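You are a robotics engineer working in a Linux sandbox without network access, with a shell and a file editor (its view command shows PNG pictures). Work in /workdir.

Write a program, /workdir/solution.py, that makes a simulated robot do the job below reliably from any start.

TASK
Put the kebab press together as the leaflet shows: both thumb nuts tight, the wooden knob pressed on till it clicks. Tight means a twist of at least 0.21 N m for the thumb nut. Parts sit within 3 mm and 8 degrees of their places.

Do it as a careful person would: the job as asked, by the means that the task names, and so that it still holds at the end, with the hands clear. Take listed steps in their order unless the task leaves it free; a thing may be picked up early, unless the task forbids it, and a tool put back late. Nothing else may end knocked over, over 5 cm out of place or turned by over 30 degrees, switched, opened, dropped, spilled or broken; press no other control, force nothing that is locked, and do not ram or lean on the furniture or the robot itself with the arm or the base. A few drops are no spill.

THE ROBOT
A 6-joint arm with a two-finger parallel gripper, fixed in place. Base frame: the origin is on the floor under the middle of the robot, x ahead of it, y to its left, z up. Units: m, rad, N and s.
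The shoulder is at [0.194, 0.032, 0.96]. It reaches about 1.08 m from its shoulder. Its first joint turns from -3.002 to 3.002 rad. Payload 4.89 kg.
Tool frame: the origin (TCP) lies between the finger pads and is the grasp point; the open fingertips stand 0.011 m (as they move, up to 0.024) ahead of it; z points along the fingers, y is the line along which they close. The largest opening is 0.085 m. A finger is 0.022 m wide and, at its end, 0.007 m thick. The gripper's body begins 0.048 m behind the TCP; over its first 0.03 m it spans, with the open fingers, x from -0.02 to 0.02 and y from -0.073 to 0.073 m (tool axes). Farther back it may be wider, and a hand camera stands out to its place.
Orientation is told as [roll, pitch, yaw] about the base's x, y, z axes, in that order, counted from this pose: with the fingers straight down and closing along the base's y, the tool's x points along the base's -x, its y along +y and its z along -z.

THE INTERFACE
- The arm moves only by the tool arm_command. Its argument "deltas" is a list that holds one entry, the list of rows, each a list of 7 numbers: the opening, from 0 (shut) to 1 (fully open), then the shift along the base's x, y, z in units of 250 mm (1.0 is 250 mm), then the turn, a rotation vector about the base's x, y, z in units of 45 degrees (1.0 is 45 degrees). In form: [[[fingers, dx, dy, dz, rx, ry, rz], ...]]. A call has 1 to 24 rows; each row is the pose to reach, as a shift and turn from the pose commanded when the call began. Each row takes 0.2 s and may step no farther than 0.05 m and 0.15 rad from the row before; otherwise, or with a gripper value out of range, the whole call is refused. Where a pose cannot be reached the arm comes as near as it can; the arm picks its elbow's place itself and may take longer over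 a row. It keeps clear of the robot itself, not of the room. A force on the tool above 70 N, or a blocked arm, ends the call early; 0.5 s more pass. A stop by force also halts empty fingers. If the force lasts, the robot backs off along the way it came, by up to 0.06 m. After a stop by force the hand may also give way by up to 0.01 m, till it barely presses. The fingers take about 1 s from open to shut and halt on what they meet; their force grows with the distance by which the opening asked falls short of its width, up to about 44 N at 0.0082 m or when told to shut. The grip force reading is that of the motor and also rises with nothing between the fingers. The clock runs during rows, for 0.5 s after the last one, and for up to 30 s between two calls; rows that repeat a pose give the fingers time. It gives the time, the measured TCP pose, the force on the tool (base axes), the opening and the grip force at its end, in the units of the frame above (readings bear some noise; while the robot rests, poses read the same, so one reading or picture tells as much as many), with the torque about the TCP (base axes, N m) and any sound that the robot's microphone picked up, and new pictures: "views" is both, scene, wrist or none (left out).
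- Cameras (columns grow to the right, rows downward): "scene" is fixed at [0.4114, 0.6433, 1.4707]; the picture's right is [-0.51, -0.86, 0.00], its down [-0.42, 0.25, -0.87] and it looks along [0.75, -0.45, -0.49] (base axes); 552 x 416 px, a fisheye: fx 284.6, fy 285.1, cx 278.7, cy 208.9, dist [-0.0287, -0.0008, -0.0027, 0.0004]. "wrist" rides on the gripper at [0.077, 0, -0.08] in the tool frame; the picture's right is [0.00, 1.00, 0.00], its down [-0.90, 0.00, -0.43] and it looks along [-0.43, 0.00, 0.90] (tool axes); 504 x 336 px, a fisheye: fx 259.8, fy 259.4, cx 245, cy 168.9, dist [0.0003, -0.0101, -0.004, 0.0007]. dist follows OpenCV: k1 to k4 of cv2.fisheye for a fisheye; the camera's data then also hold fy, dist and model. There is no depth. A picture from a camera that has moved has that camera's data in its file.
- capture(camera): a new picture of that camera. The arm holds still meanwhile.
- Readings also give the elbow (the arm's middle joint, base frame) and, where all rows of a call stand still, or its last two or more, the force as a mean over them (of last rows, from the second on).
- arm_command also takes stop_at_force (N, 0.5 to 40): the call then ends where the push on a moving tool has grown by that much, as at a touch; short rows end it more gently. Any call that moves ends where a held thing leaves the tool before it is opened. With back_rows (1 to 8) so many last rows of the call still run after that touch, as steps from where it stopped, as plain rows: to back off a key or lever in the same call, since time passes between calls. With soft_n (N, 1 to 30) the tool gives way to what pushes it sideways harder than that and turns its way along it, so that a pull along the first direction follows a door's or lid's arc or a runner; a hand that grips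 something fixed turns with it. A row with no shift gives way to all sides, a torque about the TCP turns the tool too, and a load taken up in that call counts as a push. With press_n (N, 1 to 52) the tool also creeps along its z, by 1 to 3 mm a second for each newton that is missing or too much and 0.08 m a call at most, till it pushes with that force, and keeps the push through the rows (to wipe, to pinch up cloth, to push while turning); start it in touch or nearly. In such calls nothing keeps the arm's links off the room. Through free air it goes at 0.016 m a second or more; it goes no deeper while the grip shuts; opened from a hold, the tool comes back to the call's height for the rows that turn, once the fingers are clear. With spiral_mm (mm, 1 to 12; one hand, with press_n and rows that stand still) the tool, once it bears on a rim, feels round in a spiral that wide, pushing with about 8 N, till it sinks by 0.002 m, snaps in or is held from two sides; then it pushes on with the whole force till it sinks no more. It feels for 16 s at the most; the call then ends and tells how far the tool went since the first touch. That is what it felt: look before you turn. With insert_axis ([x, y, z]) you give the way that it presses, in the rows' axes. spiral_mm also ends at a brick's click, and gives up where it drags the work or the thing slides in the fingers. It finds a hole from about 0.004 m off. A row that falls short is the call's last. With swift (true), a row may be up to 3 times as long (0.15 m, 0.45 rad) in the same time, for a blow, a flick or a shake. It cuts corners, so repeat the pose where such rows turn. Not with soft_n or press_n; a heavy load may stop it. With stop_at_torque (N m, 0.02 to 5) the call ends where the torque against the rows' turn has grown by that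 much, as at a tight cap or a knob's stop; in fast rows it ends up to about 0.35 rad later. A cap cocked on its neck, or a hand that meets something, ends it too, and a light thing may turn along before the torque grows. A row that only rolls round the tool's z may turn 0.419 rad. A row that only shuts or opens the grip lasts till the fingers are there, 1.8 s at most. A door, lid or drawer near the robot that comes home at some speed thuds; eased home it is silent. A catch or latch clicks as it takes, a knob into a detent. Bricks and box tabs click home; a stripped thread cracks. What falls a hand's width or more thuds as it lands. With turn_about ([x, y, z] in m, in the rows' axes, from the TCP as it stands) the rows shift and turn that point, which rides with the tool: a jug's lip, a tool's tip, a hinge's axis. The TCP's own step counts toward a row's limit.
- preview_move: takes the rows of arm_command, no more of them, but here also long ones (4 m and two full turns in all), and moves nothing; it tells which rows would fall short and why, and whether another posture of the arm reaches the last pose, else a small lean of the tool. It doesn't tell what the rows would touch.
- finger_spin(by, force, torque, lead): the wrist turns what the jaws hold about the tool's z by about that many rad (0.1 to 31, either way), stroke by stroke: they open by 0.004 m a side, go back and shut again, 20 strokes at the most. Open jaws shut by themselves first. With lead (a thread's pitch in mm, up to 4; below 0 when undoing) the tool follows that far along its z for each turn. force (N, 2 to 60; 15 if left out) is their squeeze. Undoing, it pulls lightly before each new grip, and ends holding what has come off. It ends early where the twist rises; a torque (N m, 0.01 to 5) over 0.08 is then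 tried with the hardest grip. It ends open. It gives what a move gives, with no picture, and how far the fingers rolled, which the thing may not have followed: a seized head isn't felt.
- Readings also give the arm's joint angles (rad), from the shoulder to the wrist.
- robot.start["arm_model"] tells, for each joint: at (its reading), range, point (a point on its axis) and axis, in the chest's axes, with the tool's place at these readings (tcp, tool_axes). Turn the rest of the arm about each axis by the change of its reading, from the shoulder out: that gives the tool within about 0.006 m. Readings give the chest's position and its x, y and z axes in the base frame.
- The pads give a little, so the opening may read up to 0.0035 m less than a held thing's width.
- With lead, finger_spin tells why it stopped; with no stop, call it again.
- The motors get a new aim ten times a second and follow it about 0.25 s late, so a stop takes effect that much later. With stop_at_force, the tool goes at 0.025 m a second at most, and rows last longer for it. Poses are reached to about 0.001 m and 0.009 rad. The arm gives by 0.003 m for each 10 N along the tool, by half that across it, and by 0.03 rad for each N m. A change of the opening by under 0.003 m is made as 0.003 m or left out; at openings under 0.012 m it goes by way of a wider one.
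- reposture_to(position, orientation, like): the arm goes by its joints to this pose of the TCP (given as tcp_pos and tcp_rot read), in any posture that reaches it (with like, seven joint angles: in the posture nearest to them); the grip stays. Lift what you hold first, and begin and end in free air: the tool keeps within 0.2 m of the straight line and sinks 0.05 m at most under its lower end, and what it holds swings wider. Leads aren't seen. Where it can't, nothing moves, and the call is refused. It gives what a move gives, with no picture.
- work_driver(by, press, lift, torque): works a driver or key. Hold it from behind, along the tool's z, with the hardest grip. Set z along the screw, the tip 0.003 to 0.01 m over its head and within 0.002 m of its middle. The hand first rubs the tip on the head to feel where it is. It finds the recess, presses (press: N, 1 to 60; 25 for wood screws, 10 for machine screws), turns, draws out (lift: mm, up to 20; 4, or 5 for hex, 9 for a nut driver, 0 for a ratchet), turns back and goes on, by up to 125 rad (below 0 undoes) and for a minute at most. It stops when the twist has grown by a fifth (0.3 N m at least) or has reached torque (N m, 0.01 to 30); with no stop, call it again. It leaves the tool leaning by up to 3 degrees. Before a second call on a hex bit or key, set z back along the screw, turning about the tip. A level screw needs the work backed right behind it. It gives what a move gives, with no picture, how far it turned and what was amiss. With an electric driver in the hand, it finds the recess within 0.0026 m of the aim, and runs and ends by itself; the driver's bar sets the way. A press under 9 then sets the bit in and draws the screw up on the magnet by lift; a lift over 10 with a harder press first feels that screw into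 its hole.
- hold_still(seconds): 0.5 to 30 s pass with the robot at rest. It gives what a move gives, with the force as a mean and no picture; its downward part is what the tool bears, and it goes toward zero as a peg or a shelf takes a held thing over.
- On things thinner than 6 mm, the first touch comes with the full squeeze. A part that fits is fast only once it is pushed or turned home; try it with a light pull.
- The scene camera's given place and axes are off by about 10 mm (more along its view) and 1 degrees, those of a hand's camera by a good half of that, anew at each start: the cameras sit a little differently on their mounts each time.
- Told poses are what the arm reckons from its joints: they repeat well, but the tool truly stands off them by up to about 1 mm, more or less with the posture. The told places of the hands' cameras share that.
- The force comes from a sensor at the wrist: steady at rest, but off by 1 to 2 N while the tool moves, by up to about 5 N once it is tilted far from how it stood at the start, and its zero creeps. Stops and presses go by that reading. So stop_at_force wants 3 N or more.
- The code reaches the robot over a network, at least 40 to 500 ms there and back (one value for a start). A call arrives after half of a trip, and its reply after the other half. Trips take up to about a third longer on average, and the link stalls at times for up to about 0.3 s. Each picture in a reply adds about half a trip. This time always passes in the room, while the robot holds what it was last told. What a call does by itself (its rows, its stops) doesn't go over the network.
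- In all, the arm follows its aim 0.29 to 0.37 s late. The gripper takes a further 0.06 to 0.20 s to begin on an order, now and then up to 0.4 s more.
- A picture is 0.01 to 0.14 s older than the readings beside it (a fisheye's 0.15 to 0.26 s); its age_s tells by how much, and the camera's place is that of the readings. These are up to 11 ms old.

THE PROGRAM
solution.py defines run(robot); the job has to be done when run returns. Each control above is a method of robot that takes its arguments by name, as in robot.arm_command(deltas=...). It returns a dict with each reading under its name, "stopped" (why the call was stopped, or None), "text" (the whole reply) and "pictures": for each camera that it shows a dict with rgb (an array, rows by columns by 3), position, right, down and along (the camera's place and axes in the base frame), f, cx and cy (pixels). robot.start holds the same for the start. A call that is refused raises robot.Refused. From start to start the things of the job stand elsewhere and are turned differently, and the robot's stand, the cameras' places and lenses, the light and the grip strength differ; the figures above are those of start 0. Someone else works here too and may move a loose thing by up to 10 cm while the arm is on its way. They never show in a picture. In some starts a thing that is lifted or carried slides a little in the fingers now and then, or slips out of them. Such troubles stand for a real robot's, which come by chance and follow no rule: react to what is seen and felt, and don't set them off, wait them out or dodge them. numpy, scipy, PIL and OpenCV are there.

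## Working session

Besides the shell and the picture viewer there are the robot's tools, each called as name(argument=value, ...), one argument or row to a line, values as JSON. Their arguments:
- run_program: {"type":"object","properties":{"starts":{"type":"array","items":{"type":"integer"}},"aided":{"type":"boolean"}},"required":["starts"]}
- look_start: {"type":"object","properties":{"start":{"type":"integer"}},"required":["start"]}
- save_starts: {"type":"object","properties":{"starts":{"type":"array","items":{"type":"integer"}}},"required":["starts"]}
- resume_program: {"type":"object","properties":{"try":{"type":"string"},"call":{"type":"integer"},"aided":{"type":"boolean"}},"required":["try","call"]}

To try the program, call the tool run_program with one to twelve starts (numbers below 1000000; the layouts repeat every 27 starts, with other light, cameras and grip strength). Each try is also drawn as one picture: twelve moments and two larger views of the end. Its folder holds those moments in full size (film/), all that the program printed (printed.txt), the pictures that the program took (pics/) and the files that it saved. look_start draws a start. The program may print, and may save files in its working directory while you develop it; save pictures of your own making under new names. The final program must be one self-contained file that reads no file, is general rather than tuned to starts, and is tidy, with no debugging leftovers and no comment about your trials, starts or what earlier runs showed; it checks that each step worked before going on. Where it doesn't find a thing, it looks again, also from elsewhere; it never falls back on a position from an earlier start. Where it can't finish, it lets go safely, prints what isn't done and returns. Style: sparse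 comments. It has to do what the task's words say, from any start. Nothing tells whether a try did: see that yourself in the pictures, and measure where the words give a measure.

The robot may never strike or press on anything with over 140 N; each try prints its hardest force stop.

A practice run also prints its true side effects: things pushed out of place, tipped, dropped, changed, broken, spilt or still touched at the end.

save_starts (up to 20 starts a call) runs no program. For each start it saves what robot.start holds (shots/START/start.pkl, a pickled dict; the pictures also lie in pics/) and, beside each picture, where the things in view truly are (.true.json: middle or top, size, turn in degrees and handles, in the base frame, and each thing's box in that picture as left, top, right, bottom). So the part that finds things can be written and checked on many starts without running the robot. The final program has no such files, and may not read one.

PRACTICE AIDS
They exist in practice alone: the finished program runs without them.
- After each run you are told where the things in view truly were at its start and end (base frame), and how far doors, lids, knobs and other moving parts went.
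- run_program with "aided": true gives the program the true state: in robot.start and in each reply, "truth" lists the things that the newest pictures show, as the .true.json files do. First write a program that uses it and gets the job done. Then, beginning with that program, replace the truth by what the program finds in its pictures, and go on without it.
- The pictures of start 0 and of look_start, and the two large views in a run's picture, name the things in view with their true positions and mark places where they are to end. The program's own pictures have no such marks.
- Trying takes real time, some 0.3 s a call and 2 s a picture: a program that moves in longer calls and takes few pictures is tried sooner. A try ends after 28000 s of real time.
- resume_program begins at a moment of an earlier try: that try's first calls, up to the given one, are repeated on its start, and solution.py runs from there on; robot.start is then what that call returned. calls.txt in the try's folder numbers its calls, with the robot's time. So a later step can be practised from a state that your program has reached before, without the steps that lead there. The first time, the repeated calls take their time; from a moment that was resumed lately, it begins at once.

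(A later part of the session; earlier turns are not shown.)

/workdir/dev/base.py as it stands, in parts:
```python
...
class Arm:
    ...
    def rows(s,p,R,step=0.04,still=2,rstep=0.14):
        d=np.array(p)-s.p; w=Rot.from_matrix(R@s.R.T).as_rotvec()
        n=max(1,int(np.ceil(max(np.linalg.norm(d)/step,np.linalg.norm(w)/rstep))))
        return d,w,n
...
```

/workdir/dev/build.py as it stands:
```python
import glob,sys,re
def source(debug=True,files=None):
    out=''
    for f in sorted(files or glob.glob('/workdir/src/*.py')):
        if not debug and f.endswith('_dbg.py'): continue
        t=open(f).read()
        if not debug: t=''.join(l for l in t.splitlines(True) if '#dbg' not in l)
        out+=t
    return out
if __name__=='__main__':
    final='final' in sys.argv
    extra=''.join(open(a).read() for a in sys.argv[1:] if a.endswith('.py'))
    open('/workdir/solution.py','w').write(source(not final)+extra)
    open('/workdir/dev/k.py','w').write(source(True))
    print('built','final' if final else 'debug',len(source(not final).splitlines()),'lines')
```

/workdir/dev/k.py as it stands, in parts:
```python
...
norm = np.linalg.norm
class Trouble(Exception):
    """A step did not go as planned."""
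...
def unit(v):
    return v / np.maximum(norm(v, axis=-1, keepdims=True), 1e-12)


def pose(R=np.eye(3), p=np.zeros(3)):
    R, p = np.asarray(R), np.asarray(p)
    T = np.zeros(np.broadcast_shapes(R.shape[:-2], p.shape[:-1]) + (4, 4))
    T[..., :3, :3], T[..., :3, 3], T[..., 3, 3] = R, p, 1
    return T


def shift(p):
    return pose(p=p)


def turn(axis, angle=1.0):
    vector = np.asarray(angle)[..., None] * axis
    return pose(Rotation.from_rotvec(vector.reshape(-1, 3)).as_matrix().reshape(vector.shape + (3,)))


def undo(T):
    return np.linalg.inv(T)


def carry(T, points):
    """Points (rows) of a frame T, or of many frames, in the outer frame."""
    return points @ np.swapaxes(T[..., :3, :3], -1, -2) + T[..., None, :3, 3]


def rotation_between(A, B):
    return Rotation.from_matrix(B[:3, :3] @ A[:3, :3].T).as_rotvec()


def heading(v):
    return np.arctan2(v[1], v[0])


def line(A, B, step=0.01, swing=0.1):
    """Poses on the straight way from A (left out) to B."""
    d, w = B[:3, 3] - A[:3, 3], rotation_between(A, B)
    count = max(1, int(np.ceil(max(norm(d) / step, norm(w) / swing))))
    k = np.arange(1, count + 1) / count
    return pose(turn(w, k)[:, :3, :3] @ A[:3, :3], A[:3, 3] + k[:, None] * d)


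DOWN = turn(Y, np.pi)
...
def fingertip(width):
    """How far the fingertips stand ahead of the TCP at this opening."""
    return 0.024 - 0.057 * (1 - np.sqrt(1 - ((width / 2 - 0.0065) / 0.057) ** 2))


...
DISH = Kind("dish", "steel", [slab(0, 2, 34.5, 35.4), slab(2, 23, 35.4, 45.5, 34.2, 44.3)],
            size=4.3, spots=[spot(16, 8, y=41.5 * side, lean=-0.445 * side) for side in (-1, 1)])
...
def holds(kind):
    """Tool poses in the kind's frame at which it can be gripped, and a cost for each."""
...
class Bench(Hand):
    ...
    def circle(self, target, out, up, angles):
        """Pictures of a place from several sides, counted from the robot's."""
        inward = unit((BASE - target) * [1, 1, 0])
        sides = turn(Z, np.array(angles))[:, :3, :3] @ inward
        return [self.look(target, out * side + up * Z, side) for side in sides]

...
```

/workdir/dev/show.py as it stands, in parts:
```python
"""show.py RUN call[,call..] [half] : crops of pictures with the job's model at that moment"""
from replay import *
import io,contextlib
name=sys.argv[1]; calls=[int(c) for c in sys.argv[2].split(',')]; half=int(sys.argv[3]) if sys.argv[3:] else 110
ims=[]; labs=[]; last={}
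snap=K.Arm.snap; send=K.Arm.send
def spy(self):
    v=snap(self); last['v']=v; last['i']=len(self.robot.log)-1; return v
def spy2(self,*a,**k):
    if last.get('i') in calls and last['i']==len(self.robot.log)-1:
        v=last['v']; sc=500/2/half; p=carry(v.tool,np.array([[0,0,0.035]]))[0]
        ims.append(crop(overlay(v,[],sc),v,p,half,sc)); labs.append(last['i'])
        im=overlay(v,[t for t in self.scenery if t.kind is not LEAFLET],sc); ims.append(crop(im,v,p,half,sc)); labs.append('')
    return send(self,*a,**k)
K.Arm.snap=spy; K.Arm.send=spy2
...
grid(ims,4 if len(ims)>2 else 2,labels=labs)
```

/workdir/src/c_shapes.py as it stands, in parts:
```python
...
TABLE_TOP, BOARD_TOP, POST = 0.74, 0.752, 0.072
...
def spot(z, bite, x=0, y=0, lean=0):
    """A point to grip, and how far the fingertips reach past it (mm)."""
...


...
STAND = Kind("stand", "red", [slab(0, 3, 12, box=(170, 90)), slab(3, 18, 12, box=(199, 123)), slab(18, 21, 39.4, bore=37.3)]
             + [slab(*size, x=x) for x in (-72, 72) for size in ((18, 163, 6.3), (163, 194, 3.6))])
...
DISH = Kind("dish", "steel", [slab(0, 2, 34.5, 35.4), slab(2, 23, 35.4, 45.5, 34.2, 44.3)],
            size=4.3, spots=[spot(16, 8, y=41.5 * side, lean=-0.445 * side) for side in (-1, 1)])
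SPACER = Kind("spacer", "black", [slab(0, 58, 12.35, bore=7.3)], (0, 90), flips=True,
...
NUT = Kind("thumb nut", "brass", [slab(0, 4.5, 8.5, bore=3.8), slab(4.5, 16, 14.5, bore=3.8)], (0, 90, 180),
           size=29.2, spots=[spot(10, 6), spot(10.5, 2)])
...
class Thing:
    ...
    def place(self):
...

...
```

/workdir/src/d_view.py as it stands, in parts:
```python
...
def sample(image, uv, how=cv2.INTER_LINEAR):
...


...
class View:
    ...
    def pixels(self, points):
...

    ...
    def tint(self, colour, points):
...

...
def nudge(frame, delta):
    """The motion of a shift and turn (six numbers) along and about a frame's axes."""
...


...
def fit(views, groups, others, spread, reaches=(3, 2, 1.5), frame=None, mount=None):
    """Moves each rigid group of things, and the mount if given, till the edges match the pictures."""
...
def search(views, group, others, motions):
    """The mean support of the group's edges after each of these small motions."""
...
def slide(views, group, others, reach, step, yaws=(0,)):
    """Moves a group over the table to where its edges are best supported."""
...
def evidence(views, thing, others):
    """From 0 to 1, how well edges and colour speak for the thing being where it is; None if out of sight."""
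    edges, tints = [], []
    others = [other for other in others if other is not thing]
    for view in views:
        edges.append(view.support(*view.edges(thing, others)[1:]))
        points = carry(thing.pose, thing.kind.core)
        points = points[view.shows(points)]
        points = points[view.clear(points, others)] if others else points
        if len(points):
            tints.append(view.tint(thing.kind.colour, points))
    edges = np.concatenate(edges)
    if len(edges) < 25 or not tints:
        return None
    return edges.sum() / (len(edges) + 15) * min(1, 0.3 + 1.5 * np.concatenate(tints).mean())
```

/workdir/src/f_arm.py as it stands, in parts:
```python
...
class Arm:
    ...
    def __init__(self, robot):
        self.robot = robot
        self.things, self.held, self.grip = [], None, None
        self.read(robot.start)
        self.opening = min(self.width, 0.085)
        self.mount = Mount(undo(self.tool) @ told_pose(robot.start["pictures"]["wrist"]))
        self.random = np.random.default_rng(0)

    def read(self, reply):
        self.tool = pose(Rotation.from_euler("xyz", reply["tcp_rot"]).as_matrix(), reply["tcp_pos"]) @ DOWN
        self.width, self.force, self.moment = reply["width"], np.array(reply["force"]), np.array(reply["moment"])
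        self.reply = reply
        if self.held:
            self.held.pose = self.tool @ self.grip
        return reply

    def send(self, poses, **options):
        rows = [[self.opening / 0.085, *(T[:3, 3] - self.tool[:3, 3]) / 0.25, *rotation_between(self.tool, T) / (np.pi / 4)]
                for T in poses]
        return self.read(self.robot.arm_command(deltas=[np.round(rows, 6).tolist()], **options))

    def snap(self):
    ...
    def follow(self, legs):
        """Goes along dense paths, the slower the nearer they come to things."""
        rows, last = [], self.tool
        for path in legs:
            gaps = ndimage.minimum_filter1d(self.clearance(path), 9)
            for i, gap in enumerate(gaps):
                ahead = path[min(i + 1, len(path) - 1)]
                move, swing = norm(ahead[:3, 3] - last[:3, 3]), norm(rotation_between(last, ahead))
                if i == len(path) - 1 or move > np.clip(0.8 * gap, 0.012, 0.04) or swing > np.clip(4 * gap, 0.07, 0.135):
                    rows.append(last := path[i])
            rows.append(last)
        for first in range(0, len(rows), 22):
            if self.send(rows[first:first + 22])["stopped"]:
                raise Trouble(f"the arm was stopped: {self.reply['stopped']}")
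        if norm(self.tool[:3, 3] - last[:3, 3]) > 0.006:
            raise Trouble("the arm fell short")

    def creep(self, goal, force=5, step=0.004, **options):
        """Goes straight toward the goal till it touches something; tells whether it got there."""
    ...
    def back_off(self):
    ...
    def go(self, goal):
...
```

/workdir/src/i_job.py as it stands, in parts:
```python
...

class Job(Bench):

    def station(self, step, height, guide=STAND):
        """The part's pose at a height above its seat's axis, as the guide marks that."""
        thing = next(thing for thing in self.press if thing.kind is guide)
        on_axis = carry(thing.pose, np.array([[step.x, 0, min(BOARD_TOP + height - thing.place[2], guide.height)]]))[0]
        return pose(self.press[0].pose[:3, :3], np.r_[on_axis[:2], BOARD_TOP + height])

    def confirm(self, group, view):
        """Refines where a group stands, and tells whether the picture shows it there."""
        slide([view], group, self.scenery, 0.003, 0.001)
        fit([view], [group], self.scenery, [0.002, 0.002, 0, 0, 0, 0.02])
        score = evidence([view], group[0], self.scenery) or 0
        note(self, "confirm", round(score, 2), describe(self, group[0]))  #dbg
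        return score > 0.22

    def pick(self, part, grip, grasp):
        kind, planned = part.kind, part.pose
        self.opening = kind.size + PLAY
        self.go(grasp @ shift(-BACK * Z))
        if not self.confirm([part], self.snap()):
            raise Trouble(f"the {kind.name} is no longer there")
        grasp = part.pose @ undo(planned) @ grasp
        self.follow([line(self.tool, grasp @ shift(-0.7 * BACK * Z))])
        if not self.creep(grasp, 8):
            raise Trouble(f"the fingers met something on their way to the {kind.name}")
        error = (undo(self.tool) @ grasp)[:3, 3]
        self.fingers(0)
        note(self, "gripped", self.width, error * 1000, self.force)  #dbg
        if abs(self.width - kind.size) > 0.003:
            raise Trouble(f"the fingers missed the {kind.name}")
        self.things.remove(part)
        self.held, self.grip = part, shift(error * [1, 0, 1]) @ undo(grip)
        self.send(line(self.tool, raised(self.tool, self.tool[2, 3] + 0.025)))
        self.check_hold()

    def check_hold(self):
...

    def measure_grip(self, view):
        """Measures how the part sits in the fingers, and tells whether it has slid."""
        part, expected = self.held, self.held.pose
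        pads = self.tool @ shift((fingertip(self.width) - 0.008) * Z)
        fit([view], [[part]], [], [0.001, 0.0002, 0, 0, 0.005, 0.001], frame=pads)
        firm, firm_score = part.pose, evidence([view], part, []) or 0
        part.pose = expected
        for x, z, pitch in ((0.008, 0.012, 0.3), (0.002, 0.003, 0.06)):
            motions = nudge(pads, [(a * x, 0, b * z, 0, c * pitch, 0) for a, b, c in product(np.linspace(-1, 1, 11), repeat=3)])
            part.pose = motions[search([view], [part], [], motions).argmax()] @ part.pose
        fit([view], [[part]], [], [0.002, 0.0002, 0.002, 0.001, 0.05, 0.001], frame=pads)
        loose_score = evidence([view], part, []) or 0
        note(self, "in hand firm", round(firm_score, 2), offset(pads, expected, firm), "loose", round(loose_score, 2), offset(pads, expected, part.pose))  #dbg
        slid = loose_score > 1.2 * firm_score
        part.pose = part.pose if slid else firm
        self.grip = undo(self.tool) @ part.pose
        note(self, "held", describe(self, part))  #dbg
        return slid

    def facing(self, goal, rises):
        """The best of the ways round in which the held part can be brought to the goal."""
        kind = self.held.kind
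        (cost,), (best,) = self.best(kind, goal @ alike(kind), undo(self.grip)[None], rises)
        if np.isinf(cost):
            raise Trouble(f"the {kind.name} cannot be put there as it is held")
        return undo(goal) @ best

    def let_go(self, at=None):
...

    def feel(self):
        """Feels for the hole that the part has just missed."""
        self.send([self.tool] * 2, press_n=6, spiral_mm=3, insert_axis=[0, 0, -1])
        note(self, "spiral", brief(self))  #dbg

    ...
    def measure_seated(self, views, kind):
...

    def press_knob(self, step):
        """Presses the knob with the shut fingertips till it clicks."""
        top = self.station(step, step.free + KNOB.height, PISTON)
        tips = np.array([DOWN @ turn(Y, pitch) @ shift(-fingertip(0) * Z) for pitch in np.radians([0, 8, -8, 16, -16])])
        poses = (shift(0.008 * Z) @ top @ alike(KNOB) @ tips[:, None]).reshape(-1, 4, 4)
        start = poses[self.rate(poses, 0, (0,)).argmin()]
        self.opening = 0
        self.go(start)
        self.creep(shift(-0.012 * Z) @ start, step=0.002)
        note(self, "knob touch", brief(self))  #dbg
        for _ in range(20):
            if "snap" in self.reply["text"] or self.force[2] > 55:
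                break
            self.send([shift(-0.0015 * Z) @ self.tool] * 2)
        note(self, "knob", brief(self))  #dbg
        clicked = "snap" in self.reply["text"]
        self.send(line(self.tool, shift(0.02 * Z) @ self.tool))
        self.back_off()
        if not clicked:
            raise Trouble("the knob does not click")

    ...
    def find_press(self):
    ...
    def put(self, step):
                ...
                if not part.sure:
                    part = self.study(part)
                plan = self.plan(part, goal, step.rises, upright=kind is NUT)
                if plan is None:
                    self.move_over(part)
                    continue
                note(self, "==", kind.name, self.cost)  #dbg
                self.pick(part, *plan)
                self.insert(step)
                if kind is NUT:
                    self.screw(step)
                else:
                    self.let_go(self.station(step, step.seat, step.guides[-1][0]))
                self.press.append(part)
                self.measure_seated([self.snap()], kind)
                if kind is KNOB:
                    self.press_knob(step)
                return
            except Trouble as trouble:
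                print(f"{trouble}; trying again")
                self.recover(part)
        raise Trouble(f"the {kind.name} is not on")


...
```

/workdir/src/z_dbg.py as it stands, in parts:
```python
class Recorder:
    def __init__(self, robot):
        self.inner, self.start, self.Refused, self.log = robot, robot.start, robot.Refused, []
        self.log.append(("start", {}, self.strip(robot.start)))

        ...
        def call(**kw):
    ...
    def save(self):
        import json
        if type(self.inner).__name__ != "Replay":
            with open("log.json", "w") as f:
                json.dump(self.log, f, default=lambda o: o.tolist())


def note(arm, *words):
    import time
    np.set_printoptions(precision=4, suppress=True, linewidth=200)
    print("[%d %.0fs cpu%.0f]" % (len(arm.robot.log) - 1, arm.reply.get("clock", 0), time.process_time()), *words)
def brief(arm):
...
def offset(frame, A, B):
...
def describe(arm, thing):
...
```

View /workdir/tmp/m.png

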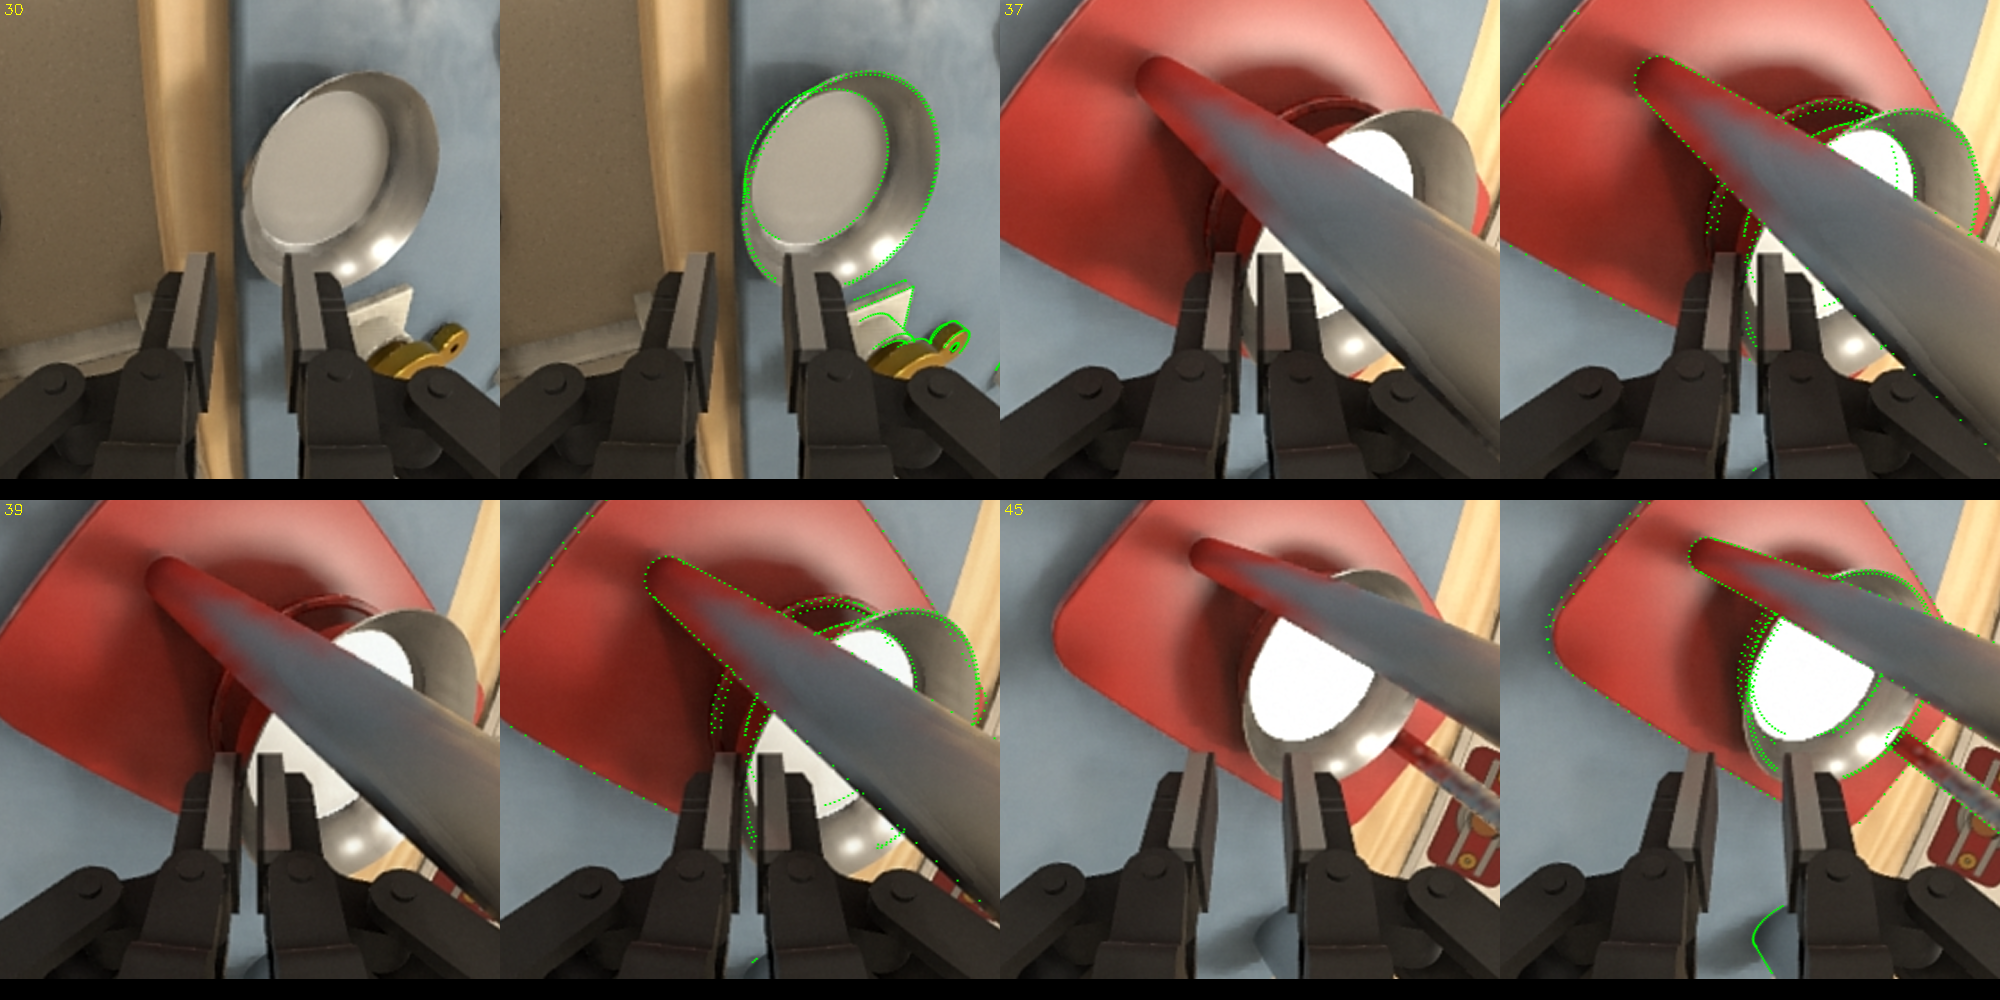

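```bash
cd /workdir/dev && export OMP_NUM_THREADS=1 OPENBLAS_NUM_THREADS=1 && python3 - <<'E'
from u import *
for d,rng in (('016_start2',range(31,46)),('016_start5',range(35,52))):
    L=json.load(open('/workdir/runs/'+d+'/log.json'))
    for i in rng:
        r=L[i][2]; T=pose(Rotation.from_euler("xyz", r["tcp_rot"]).as_matrix(), r["tcp_pos"]) @ DOWN
        tr=r['truth']; tr=tr['things'] if isinstance(tr,dict) else tr
        t=[x for x in tr if 'dish' in x['name']]
        if t: t=t[0]; print(i,'w',r['width'],r['force'],'c',t['centre'],t['tilt'],t['foot_top_z'],'in tool',carry(undo(T),np.array([t['centre']]))[0]*1000,'down',-T[2,:3])
g=holds(DISH)[0]; print([ (carry(undo(x),np.array([[0,0,.0115]]))[0]*1000,-undo(x)[:3,2]) for x in g if x[2,2]<-.89])
E
```

```text
31 w 0.0179 [-1.0, 0.4, 1.7] c [0.532, -0.158, 0.764] 0 [0.752, 0.775] in tool [ 0.0579 35.5448 71.0306] down [-0.002  -0.4277  0.9039]
32 w 0.0179 [-0.6, 0.2, 1.6] c [0.532, -0.158, 0.764] 0 [0.752, 0.775] in tool [-0.4237 34.5671 36.7635] down [ 0.007  -0.4304  0.9026]
33 w 0.0053 [-1.0, -1.0, 4.3] c [0.532, -0.158, 0.764] 1 [0.752, 0.777] in tool [ 0.1785 33.0067 38.4126] down [ 0.005  -0.4395  0.8982]
34 w 0.0048 [-0.3, -0.1, 0.3] c [0.532, -0.157, 0.786] 4 [0.77, 0.802] in tool [ 0.6988 32.3167 39.0053] down [ 0.007  -0.4304  0.9026]
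35 w 0.0048 [-0.5, 0.7, 0.7] c [0.666, -0.286, 0.945] 4 [0.929, 0.961] in tool [ 0.8838 32.4991 38.656 ] down [-0.002  -0.4305  0.9026]
36 w 0.0048 [-0.9, 0.4, 0.7] c [0.727, -0.28, 0.795] 4 [0.779, 0.811] in tool [ 0.6584 32.5402 38.9409] down [-0.004  -0.4332  0.9013]
37 w 0.0048 [-0.7, 0.3, 0.6] c [0.727, -0.28, 0.795] 4 [0.779, 0.811] in tool [ 0.7059 32.6194 38.9792] down [-0.004  -0.4332  0.9013]
38 w 0.0048 [-0.5, 0.1, -0.2] c [0.725, -0.277, 0.802] 4 [0.786, 0.818] in tool [ 0.6795 33.1445 39.2314] down [-0.004  -0.4332  0.9013]
39 w 0.0048 [-0.5, 0.3, 0.0] c [0.725, -0.277, 0.802] 4 [0.786, 0.818] in tool [ 0.6799 33.1878 39.1413] down [-0.004  -0.4332  0.9013]
40 w 0.0048 [-0.7, 0.6, 1.0] c [0.725, -0.277, 0.793] 4 [0.776, 0.809] in tool [ 0.6327 33.1909 39.3031] down [-0.012  -0.4223  0.9064]
41 w 0.0048 [-0.2, 0.4, 0.9] c [0.725, -0.277, 0.786] 4 [0.77, 0.802] in tool [ 0.978  33.2926 39.577 ] down [-0.003  -0.4341  0.9009]
42 w 0.0048 [-0.8, 0.8, 1.3] c [0.725, -0.277, 0.785] 4 [0.769, 0.801] in tool [ 0.9308 33.2568 39.4486] down [-0.003  -0.4341  0.9009]
43 w 0.0179 [-0.6, 0.7, 1.4] c [0.725, -0.277, 0.784] 4 [0.769, 0.799] in tool [ 0.9278 32.8227 40.3494] down [-0.003  -0.4341  0.9009]
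44 w 0.0179 [-0.5, -0.2, 0.4] c [0.725, -0.277, 0.784] 4 [0.769, 0.799] in tool [ 1.1178 32.7462 90.3755] down [-0.003  -0.4341  0.9009]
45 w 0.0179 [-0.7, -0.5, 0.4] c [0.725, -0.277, 0.784] 4 [0.769, 0.799] in tool [ 1.1181 32.7896 90.2854] down [-0.003  -0.4341  0.9009]
35 w 0.0184 [1.0, 0.0, 0.1] c [0.617, -0.116, 0.764] 0 [0.752, 0.775] in tool [-0.3763 36.426  87.0021] down [ 0.     -0.4259  0.9048]
36 w 0.0184 [0.9, 0.5, 0.1] c [0.617, -0.116, 0.764] 0 [0.752, 0.775] in tool [-1.9808 35.8821 72.8818] down [ 0.005  -0.4323  0.9017]
37 w 0.0184 [1.2, 0.2, 0.6] c [0.617, -0.116, 0.764] 0 [0.752, 0.775] in tool [-1.7707 36.0339 37.0103] down [-0.003  -0.4305  0.9026]
38 w 0.0048 [1.2, -1.1, 2.5] c [0.616, -0.114, 0.764] 1 [0.752, 0.776] in tool [-0.5982 32.436  37.6253] down [-0.005  -0.4404  0.8978]
39 w 0.0048 [1.2, 0.4, -1.7] c [0.616, -0.113, 0.786] 3 [0.77, 0.801] in tool [-0.7402 32.4132 38.8308] down [-0.005  -0.4305  0.9026]
40 w 0.0044 [0.7, 0.4, -0.6] c [0.762, -0.132, 0.791] 4 [0.775, 0.807] in tool [-0.4573 32.0228 42.0918] down [ 0.004  -0.4286  0.9035]
41 w 0.0044 [0.8, 0.3, -0.8] c [0.762, -0.132, 0.791] 4 [0.775, 0.807] in tool [-0.3937 32.0927 42.1246] down [ 0.004  -0.4286  0.9035]
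42 w 0.0044 [1.3, -0.1, -0.7] c [0.759, -0.127, 0.802] 13 [0.776, 0.827] in tool [ 0.2739 32.325  41.6913] down [-0.2182 -0.435   0.8736]
43 w 0.0044 [1.0, 0.1, -0.9] c [0.759, -0.127, 0.802] 13 [0.776, 0.827] in tool [ 0.2739 32.325  41.6913] down [-0.2182 -0.435   0.8736]
44 w 0.0044 [1.2, -0.2, -1.0] c [0.759, -0.127, 0.803] 5 [0.787, 0.819] in tool [-1.032  32.3941 41.5771] down [-0.049  -0.4281  0.9024]
45 w 0.0044 [1.4, -0.1, -0.9] c [0.759, -0.127, 0.803] 5 [0.787, 0.819] in tool [-0.9703 32.4638 41.6135] down [-0.049  -0.4281  0.9024]
46 w 0.0044 [1.6, 0.8, -1.1] c [0.759, -0.126, 0.794] 5 [0.778, 0.81] in tool [-0.8643 32.1764 42.2586] down [-0.049  -0.4281  0.9024]
47 w 0.0044 [0.4, 0.4, -0.3] c [0.759, -0.127, 0.787] 4 [0.772, 0.803] in tool [-0.7075 32.0471 42.4586] down [-0.044  -0.4345  0.8996]
48 w 0.0044 [0.6, 0.1, -0.5] c [0.759, -0.127, 0.786] 4 [0.771, 0.802] in tool [-0.9692 32.1788 42.3457] down [-0.044  -0.4336  0.9   ]
49 w 0.018 [0.9, 0.0, -0.1] c [0.759, -0.127, 0.784] 4 [0.768, 0.801] in tool [-0.8921 31.4592 44.0192] down [-0.037  -0.4284  0.9029]
50 w 0.018 [1.6, 0.2, -1.3] c [0.759, -0.127, 0.784] 4 [0.768, 0.801] in tool [ 0.0853 31.7881 93.7251] down [-0.037  -0.4284  0.9029]
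51 w 0.018 [1.5, 0.2, -1.5] c [0.759, -0.127, 0.784] 4 [0.768, 0.801] in tool [ 0.089  31.8309 93.6348] down [-0.037  -0.4284  0.9029]
[(array([ 0.    , 35.5213, 37.7595]), array([ 0.    , -0.4305,  0.9026])), (array([  0.    , -35.5213,  37.7595]), array([0.    , 0.4305, 0.9026]))]
```

```bash
cd /workdir/dev && export OMP_NUM_THREADS=1 OPENBLAS_NUM_THREADS=1 && python3 show.py 016_start2 53,122,172,187,213,222 70
```

```text
[]
```

View /workdir/tmp/m.png

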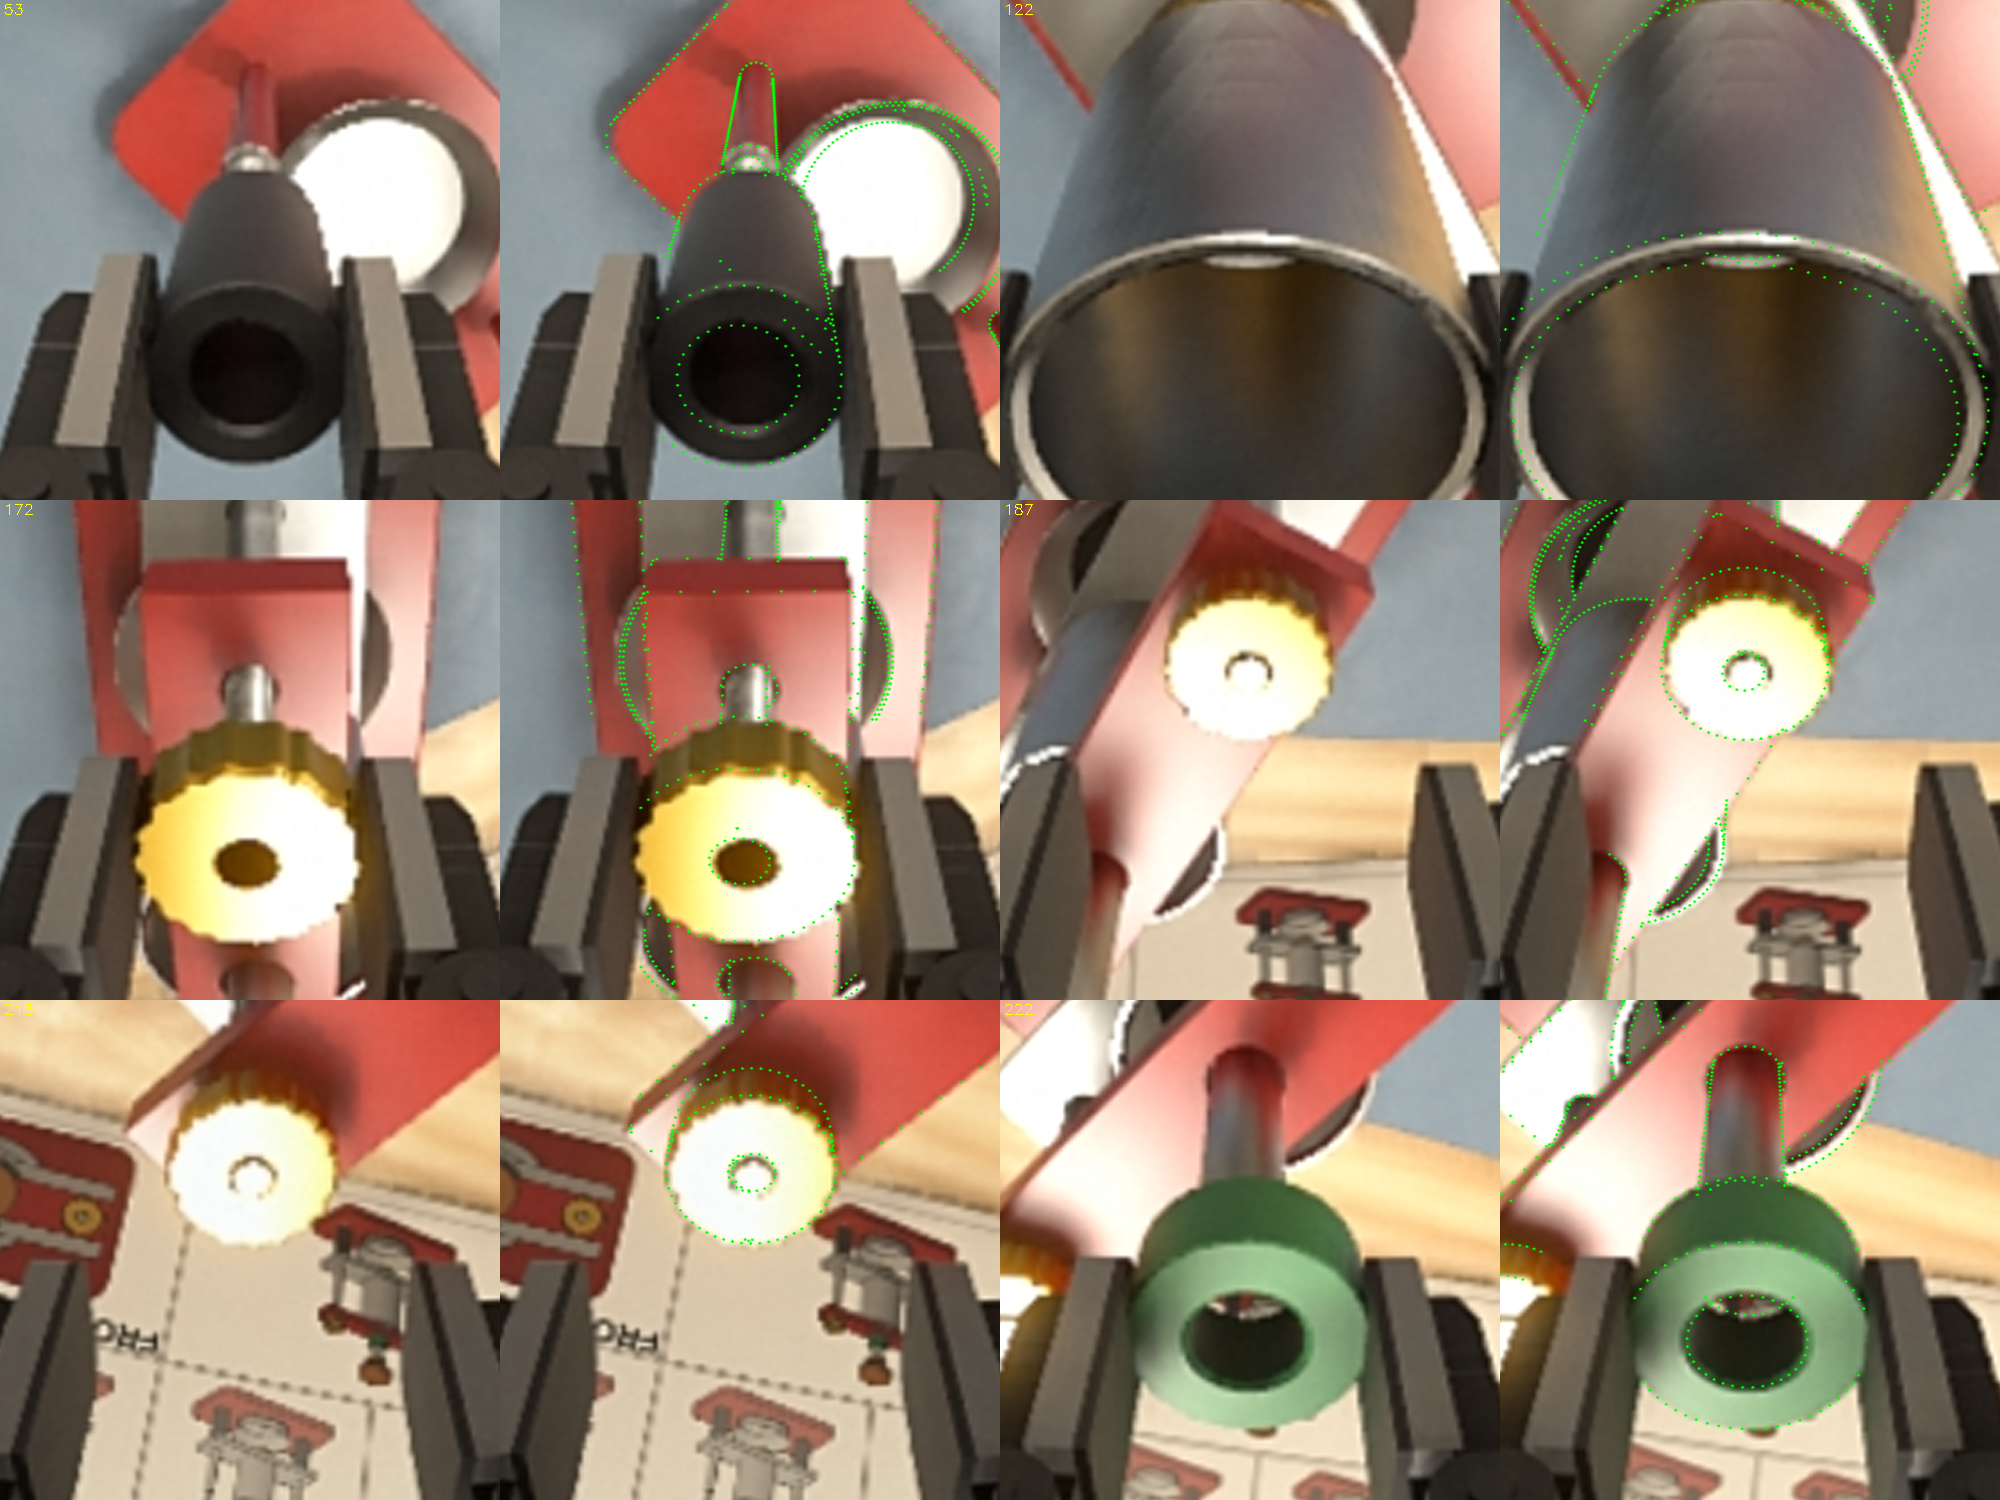

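```bash
cd /workdir && python3 - <<'E'
def sub(p,*pairs):
    s=open(p).read()
    for a,b in pairs:
        assert s.count(a)==1,(p,a,s.count(a))
        s=s.replace(a,b)
    open(p,'w').write(s)
def between(p,a,b,new):
    s=open(p).read(); i=s.index(a); j=s.index(b,i+1) if b else len(s); open(p,'w').write(s[:i]+new+s[j:])
open('dev/ed.py','w').write('''def sub(p,*pairs):
    p='/workdir/src/'+p; s=open(p).read()
    for a,b in pairs:
        assert s.count(a)==1,(p,a,s.count(a))
        s=s.replace(a,b)
    open(p,'w').write(s)
def between(p,a,b,new):
    p='/workdir/src/'+p; s=open(p).read(); assert s.count(a)==1,(a,s.count(a)); i=s.index(a); j=s.index(b,i+1) if b else len(s); open(p,'w').write(s[:i]+new+s[j:])
''')
sub('src/c_shapes.py',("spot(16, 8, y=41.5 * side, lean=-0.445 * side)","spot(15.5, 8, y=40 * side, lean=-0.51 * side)"),("size=4.3,","size=4.6,"))
sub('src/d_view.py',("""            tints.append(view.tint(thing.kind.colour, points))
""","""            glare = sample(view.rgb, view.pixels(points)[None])[0, :, :2].min(1) > 248
            tints.append(np.maximum(view.tint(thing.kind.colour, points), 0.4 * glare))
"""))
sub('src/f_arm.py',("""            if self.send(rows[first:first + 22])["stopped"]:
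                raise Trouble(f"the arm was stopped: {self.reply['stopped']}")
        if norm(self.tool[:3, 3] - last[:3, 3]) > 0.006:
            raise Trouble("the arm fell short")
""","""            batch = rows[first:first + 22]
            if self.send(batch)["stopped"]:
                raise Trouble(f"the arm was {self.reply['stopped'].split(';')[0]}")
            if norm(self.tool[:3, 3] - batch[-1][:3, 3]) > 0.006 or norm(rotation_between(self.tool, batch[-1])) > 0.04:
                raise Trouble("the arm fell short")
"""),("""        return self.read(self.robot.arm_command(deltas=[np.round(rows, 6).tolist()], **options))
""","""        return self.call("arm_command", deltas=[np.round(rows, 6).tolist()], **options)
"""),("""    def send(self, poses""","""    def call(self, control, **arguments):
        try:
            return self.read(getattr(self.robot, control)(**arguments))
        except self.robot.Refused as refusal:
            raise Trouble(f"a move was refused ({refusal})") from refusal

    def send(self, poses"""),("""        if self.held:
            self.held.pose""","""        self.clicked |= "snap" in reply.get("text", "").partition("heard")[2]
        if self.held:
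            self.held.pose"""),("""self.things, self.held, self.grip = [], None, None
""","""self.things, self.held, self.grip, self.clicked = [], None, None, False
"""))
p='src/i_job.py'
between(p,"    def confirm(self","    def pick(",'''    def confirm(self, thing, views, reach=0.003):
        """Refines where a thing stands, and tells whether the pictures show it there."""
        slide(views, [thing], self.scenery, reach, 0.001)
        fit(views, [[thing]], self.scenery, [0.002, 0.002, 0, 0, 0, 0.02])
        score = evidence(views, thing, self.scenery) or 0
        note(self, "confirm", round(score, 2), describe(self, thing))  #dbg
        return score > 0.22

    def stand_moved(self, view):
        stand = self.press[0]
        known = stand.pose
        seen = self.confirm(stand, [view], 0.005)
        found, stand.pose = stand.pose, known
        return not seen or norm(carry(found, POST * np.array([X, -X])) - carry(known, POST * np.array([X, -X])), axis=1).max() > 0.0022

''')
sub(p,("self.confirm([part], self.snap())","self.confirm(part, [self.snap()])"))
between(p,"    def measure_grip(","    def facing(",'''    def measure_grip(self, view):
        """Measures how the part sits in the fingers, and tells whether it has slid or swung."""
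        part, expected = self.held, self.held.pose
        down = unit(np.cross(self.tool[:3, 1], np.cross(-Z, self.tool[:3, 1])))
        pads = pose(np.c_[np.cross(self.tool[:3, 1], down), self.tool[:3, 1], down],
                    self.tool[:3, 3] + (fingertip(self.width) - 0.008) * self.tool[:3, 2])
        trials = np.array([(0, y, z, 0, pitch, 0) for y, z, pitch in product(
            (-0.0006, 0, 0.0006), np.arange(-0.003, 0.016, 0.0005), np.arange(-0.2, 0.21, 0.02))])
        scores = search([view], [part], self.scenery, nudge(pads, trials))
        best = trials[np.argmax(scores * (1 - 8 * abs(trials[:, 2]) - 1.2 * abs(trials[:, 4])))]
        slid = abs(best[2]) > 0.0016 or abs(best[4]) > 0.03
        part.pose = nudge(pads, best * slid) @ expected
        fit([view], [[part]], self.scenery, [0, 0.0002, 0.002, 0, 0.01, 0.001] if slid else [0.0002, 0.0002, 0, 0, 0.002, 0.001], frame=pads)
        self.grip = undo(self.tool) @ part.pose
        note(self, "held", "SLID" * bool(slid), round(evidence([view], part, self.scenery) or 0, 2), offset(pads, expected, part.pose), describe(self, part))  #dbg
        return slid

''')
between(p,"    def feel(","    def press_knob(",'''    def thread(self, step, facing):
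        """Lowers the held part onto or into its guides, and tells whether it got all the way."""
        def aim(height, guide):
            return self.station(step, height, guide) @ facing @ undo(self.grip)

        def height():
            self.check_hold()
            return (self.held.pose @ undo(facing))[2, 3] - BOARD_TOP

        for guide, entry in step.guides:
            miss = self.jitter(step, entry)  #dbg
            aim0 = aim  #dbg
            aim = lambda *a, aim0=aim0, miss=miss: shift(miss) @ aim0(*a)  #dbg
            if self.creep(aim(entry + 0.003, guide)):
                self.creep(aim(entry - 0.004, guide), step=0.002)
            aim = aim0  #dbg
            note(self, "entry", round(entry * 1000), "at", round(height() * 1000, 1), "off", (self.held.pose @ undo(facing) - self.station(step, height(), guide))[:2, 3] * 1000, brief(self))  #dbg
            if height() > entry - 0.0013:
                self.send([self.tool] * 2, press_n=6, spiral_mm=3, insert_axis=[0, 0, -1])
                note(self, "SPIRAL", round(height() * 1000, 1), (self.held.pose @ undo(facing) - self.station(step, height(), guide))[:2, 3] * 1000, brief(self), self.reply["text"].split("\\n")[-1])  #dbg
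            if height() > entry - 0.0013:
                return False
        if height() < step.free + 0.008 or self.creep(aim(step.free + 0.005, STAND), step=0.005):
            self.creep(aim(step.free - 0.003 * (step.free < step.seat + 0.02), STAND), step=0.002)
        note(self, "down at", round(height() * 1000, 1), brief(self))  #dbg
        return height() < step.free + 0.003

    def insert(self, step):
        for _ in range(5):
            facing = self.facing(self.station(step, step.free), step.rises)
            hover = self.station(step, step.hover, step.guides[0][0]) @ facing
            self.go(hover @ undo(self.grip))
            view = self.snap()
            self.check_hold()
            if self.measure_grip(view):
                continue
            if self.stand_moved(view):
                self.find_press()
            elif self.thread(step, facing):
                return self.held.pose @ undo(facing)
            else:
                self.send(line(self.tool, shift((hover[2, 3] - self.held.place[2]) * Z) @ self.tool, 0.006))
        raise Trouble(f"the {step.kind.name} does not go in")

    def inspect(self, part, step):
        """Checks that the part has come to rest on its seat."""
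        seat, expected, views = self.station(step, step.seat), part.pose, [self.snap()]
        for _ in range(2):
            part.pose = expected
            if self.confirm(part, views, 0.006) and norm(part.place - seat[:3, 3]) < 0.0026:
                note(self, "seated", (undo(seat) @ part.pose)[:2, 3] * 1000, (undo(seat) @ expected)[:2, 3] * 1000)  #dbg
                part.pose = pose(part.pose[:3, :3], (part.place + expected[:3, 3]) / 2)
                return self.press.append(part)
            note(self, "DOUBT", (undo(seat) @ part.pose)[:2, 3] * 1000)  #dbg
            views = self.circle(part.middle, 0.16, 0.14, (-0.9, 0.9))
        raise Trouble(f"the {part.kind.name} is not on its seat")

    def screw(self, step):
        """Runs the held nut down its stud and tightens it."""
        nut, self.held = self.held, None
        self.things.append(nut)
        heights = np.arange(step.seat - 0.003, step.hover, 0.0005)
        for _ in range(10):
            stopped = self.call("finger_spin", by=10, force=20, torque=0.27, lead=2)["stopped"]
            self.opening = self.width
            note(self, "spin", self.tool[2, 3], self.reply.get("fingers rolled"), brief(self))  #dbg
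            nut.pose = self.station(step, step.seat)
            scores = search([self.snap()], [nut], self.scenery, shift((heights - step.seat)[:, None] * Z))
            height = heights[scores.argmax()]
            nut.pose = self.station(step, height)
            note(self, "nut at", round(height * 1000, 1), round(scores.max(), 2), describe(self, nut))  #dbg
            if stopped:
                break
            upright = turn(Z, heading(self.tool[:3, 0]) + np.pi) @ DOWN
            centred = shift(nut.place + (0.006 + fingertip(NUT.size)) * Z) @ upright
            self.follow([line(self.tool, shift(0.005 * Z) @ centred), line(shift(0.005 * Z) @ centred, centred)])
        self.back_off()
        if "torque" not in (stopped or "") or height > step.seat + 0.002:
            raise Trouble("the thumb nut does not come tight")

''')
sub(p,('''            if "snap" in self.reply["text"] or self.force[2] > 55:''','''            if self.clicked or self.force[2] > 55:'''),
('''        clicked = "snap" in self.reply["text"]
''',''),("        if not clicked:","        if not self.clicked:"),
('''                self.insert(step)
                if kind is NUT:
                    self.screw(step)
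                else:
                    self.let_go(self.station(step, step.seat, step.guides[-1][0]))
                self.press.append(part)
                self.measure_seated([self.snap()], kind)
''','''                self.clicked = False
                reached = self.insert(step)
                if kind is NUT:
                    self.screw(step)
                else:
                    self.let_go(pose(goal[:3, :3], np.r_[reached[:2, 3], BOARD_TOP + step.seat]))
                self.inspect(part, step)
'''),('''class Job(Bench):
''','''class Job(Bench):
    def jitter(self, step, entry):  #dbg
        return JITTER * turn(Z, self.random.uniform(0, 6.3))[:3, 0]  #dbg
'''))
s=open('src/z_dbg.py').read(); open('src/z_dbg.py','w').write(s+'\n\nJITTER = 0\n')
E
cat > dev/log.sh <<'E'
#!/bin/bash
# log.sh RUN [pattern]
sed 's/np.float64//g; s/\(\.[0-9][0-9][0-9][0-9]\)[0-9]*/\1/g; s/ cpu[0-9]*//' /workdir/runs/$1/printed.txt | grep -E "${2:-.}" | cut -c1-${3:-200}
E
chmod +x dev/log.sh
sed -i 's/^    print("\[%d %.0fs cpu%.0f\]".*/    arm.robot.notes.append(" ".join(map(str, ["[%d %.0fs]" % (len(arm.robot.log) - 1, arm.reply.get("clock", 0)), *words])))\n    if type(arm.robot.inner).__name__ == "Replay":\n        print(arm.robot.notes[-1])/' src/z_dbg.py
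python3 - <<'E'
import sys; sys.path.insert(0,'/workdir/dev')
from ed import *
sub('z_dbg.py',("        self.log.append((\"start\"","        self.notes = []\n        self.log.append((\"start\""),("""                json.dump(self.log, f, default=lambda o: o.tolist())
""","""                json.dump(self.log, f, default=lambda o: o.tolist())
            with open("notes.txt", "w") as f:
                f.write("\\n".join(self.notes) + "\\n")
"""))
sub('i_job.py',("""                print(f"{trouble}; trying again")
""","""                print(f"{trouble}; trying again")
                note(self, "TROUBLE", trouble)  #dbg
"""))
E
sed -i 's#printed.txt#notes.txt#' dev/log.sh; python3 dev/build.py
```

```text
built debug 1412 lines
```

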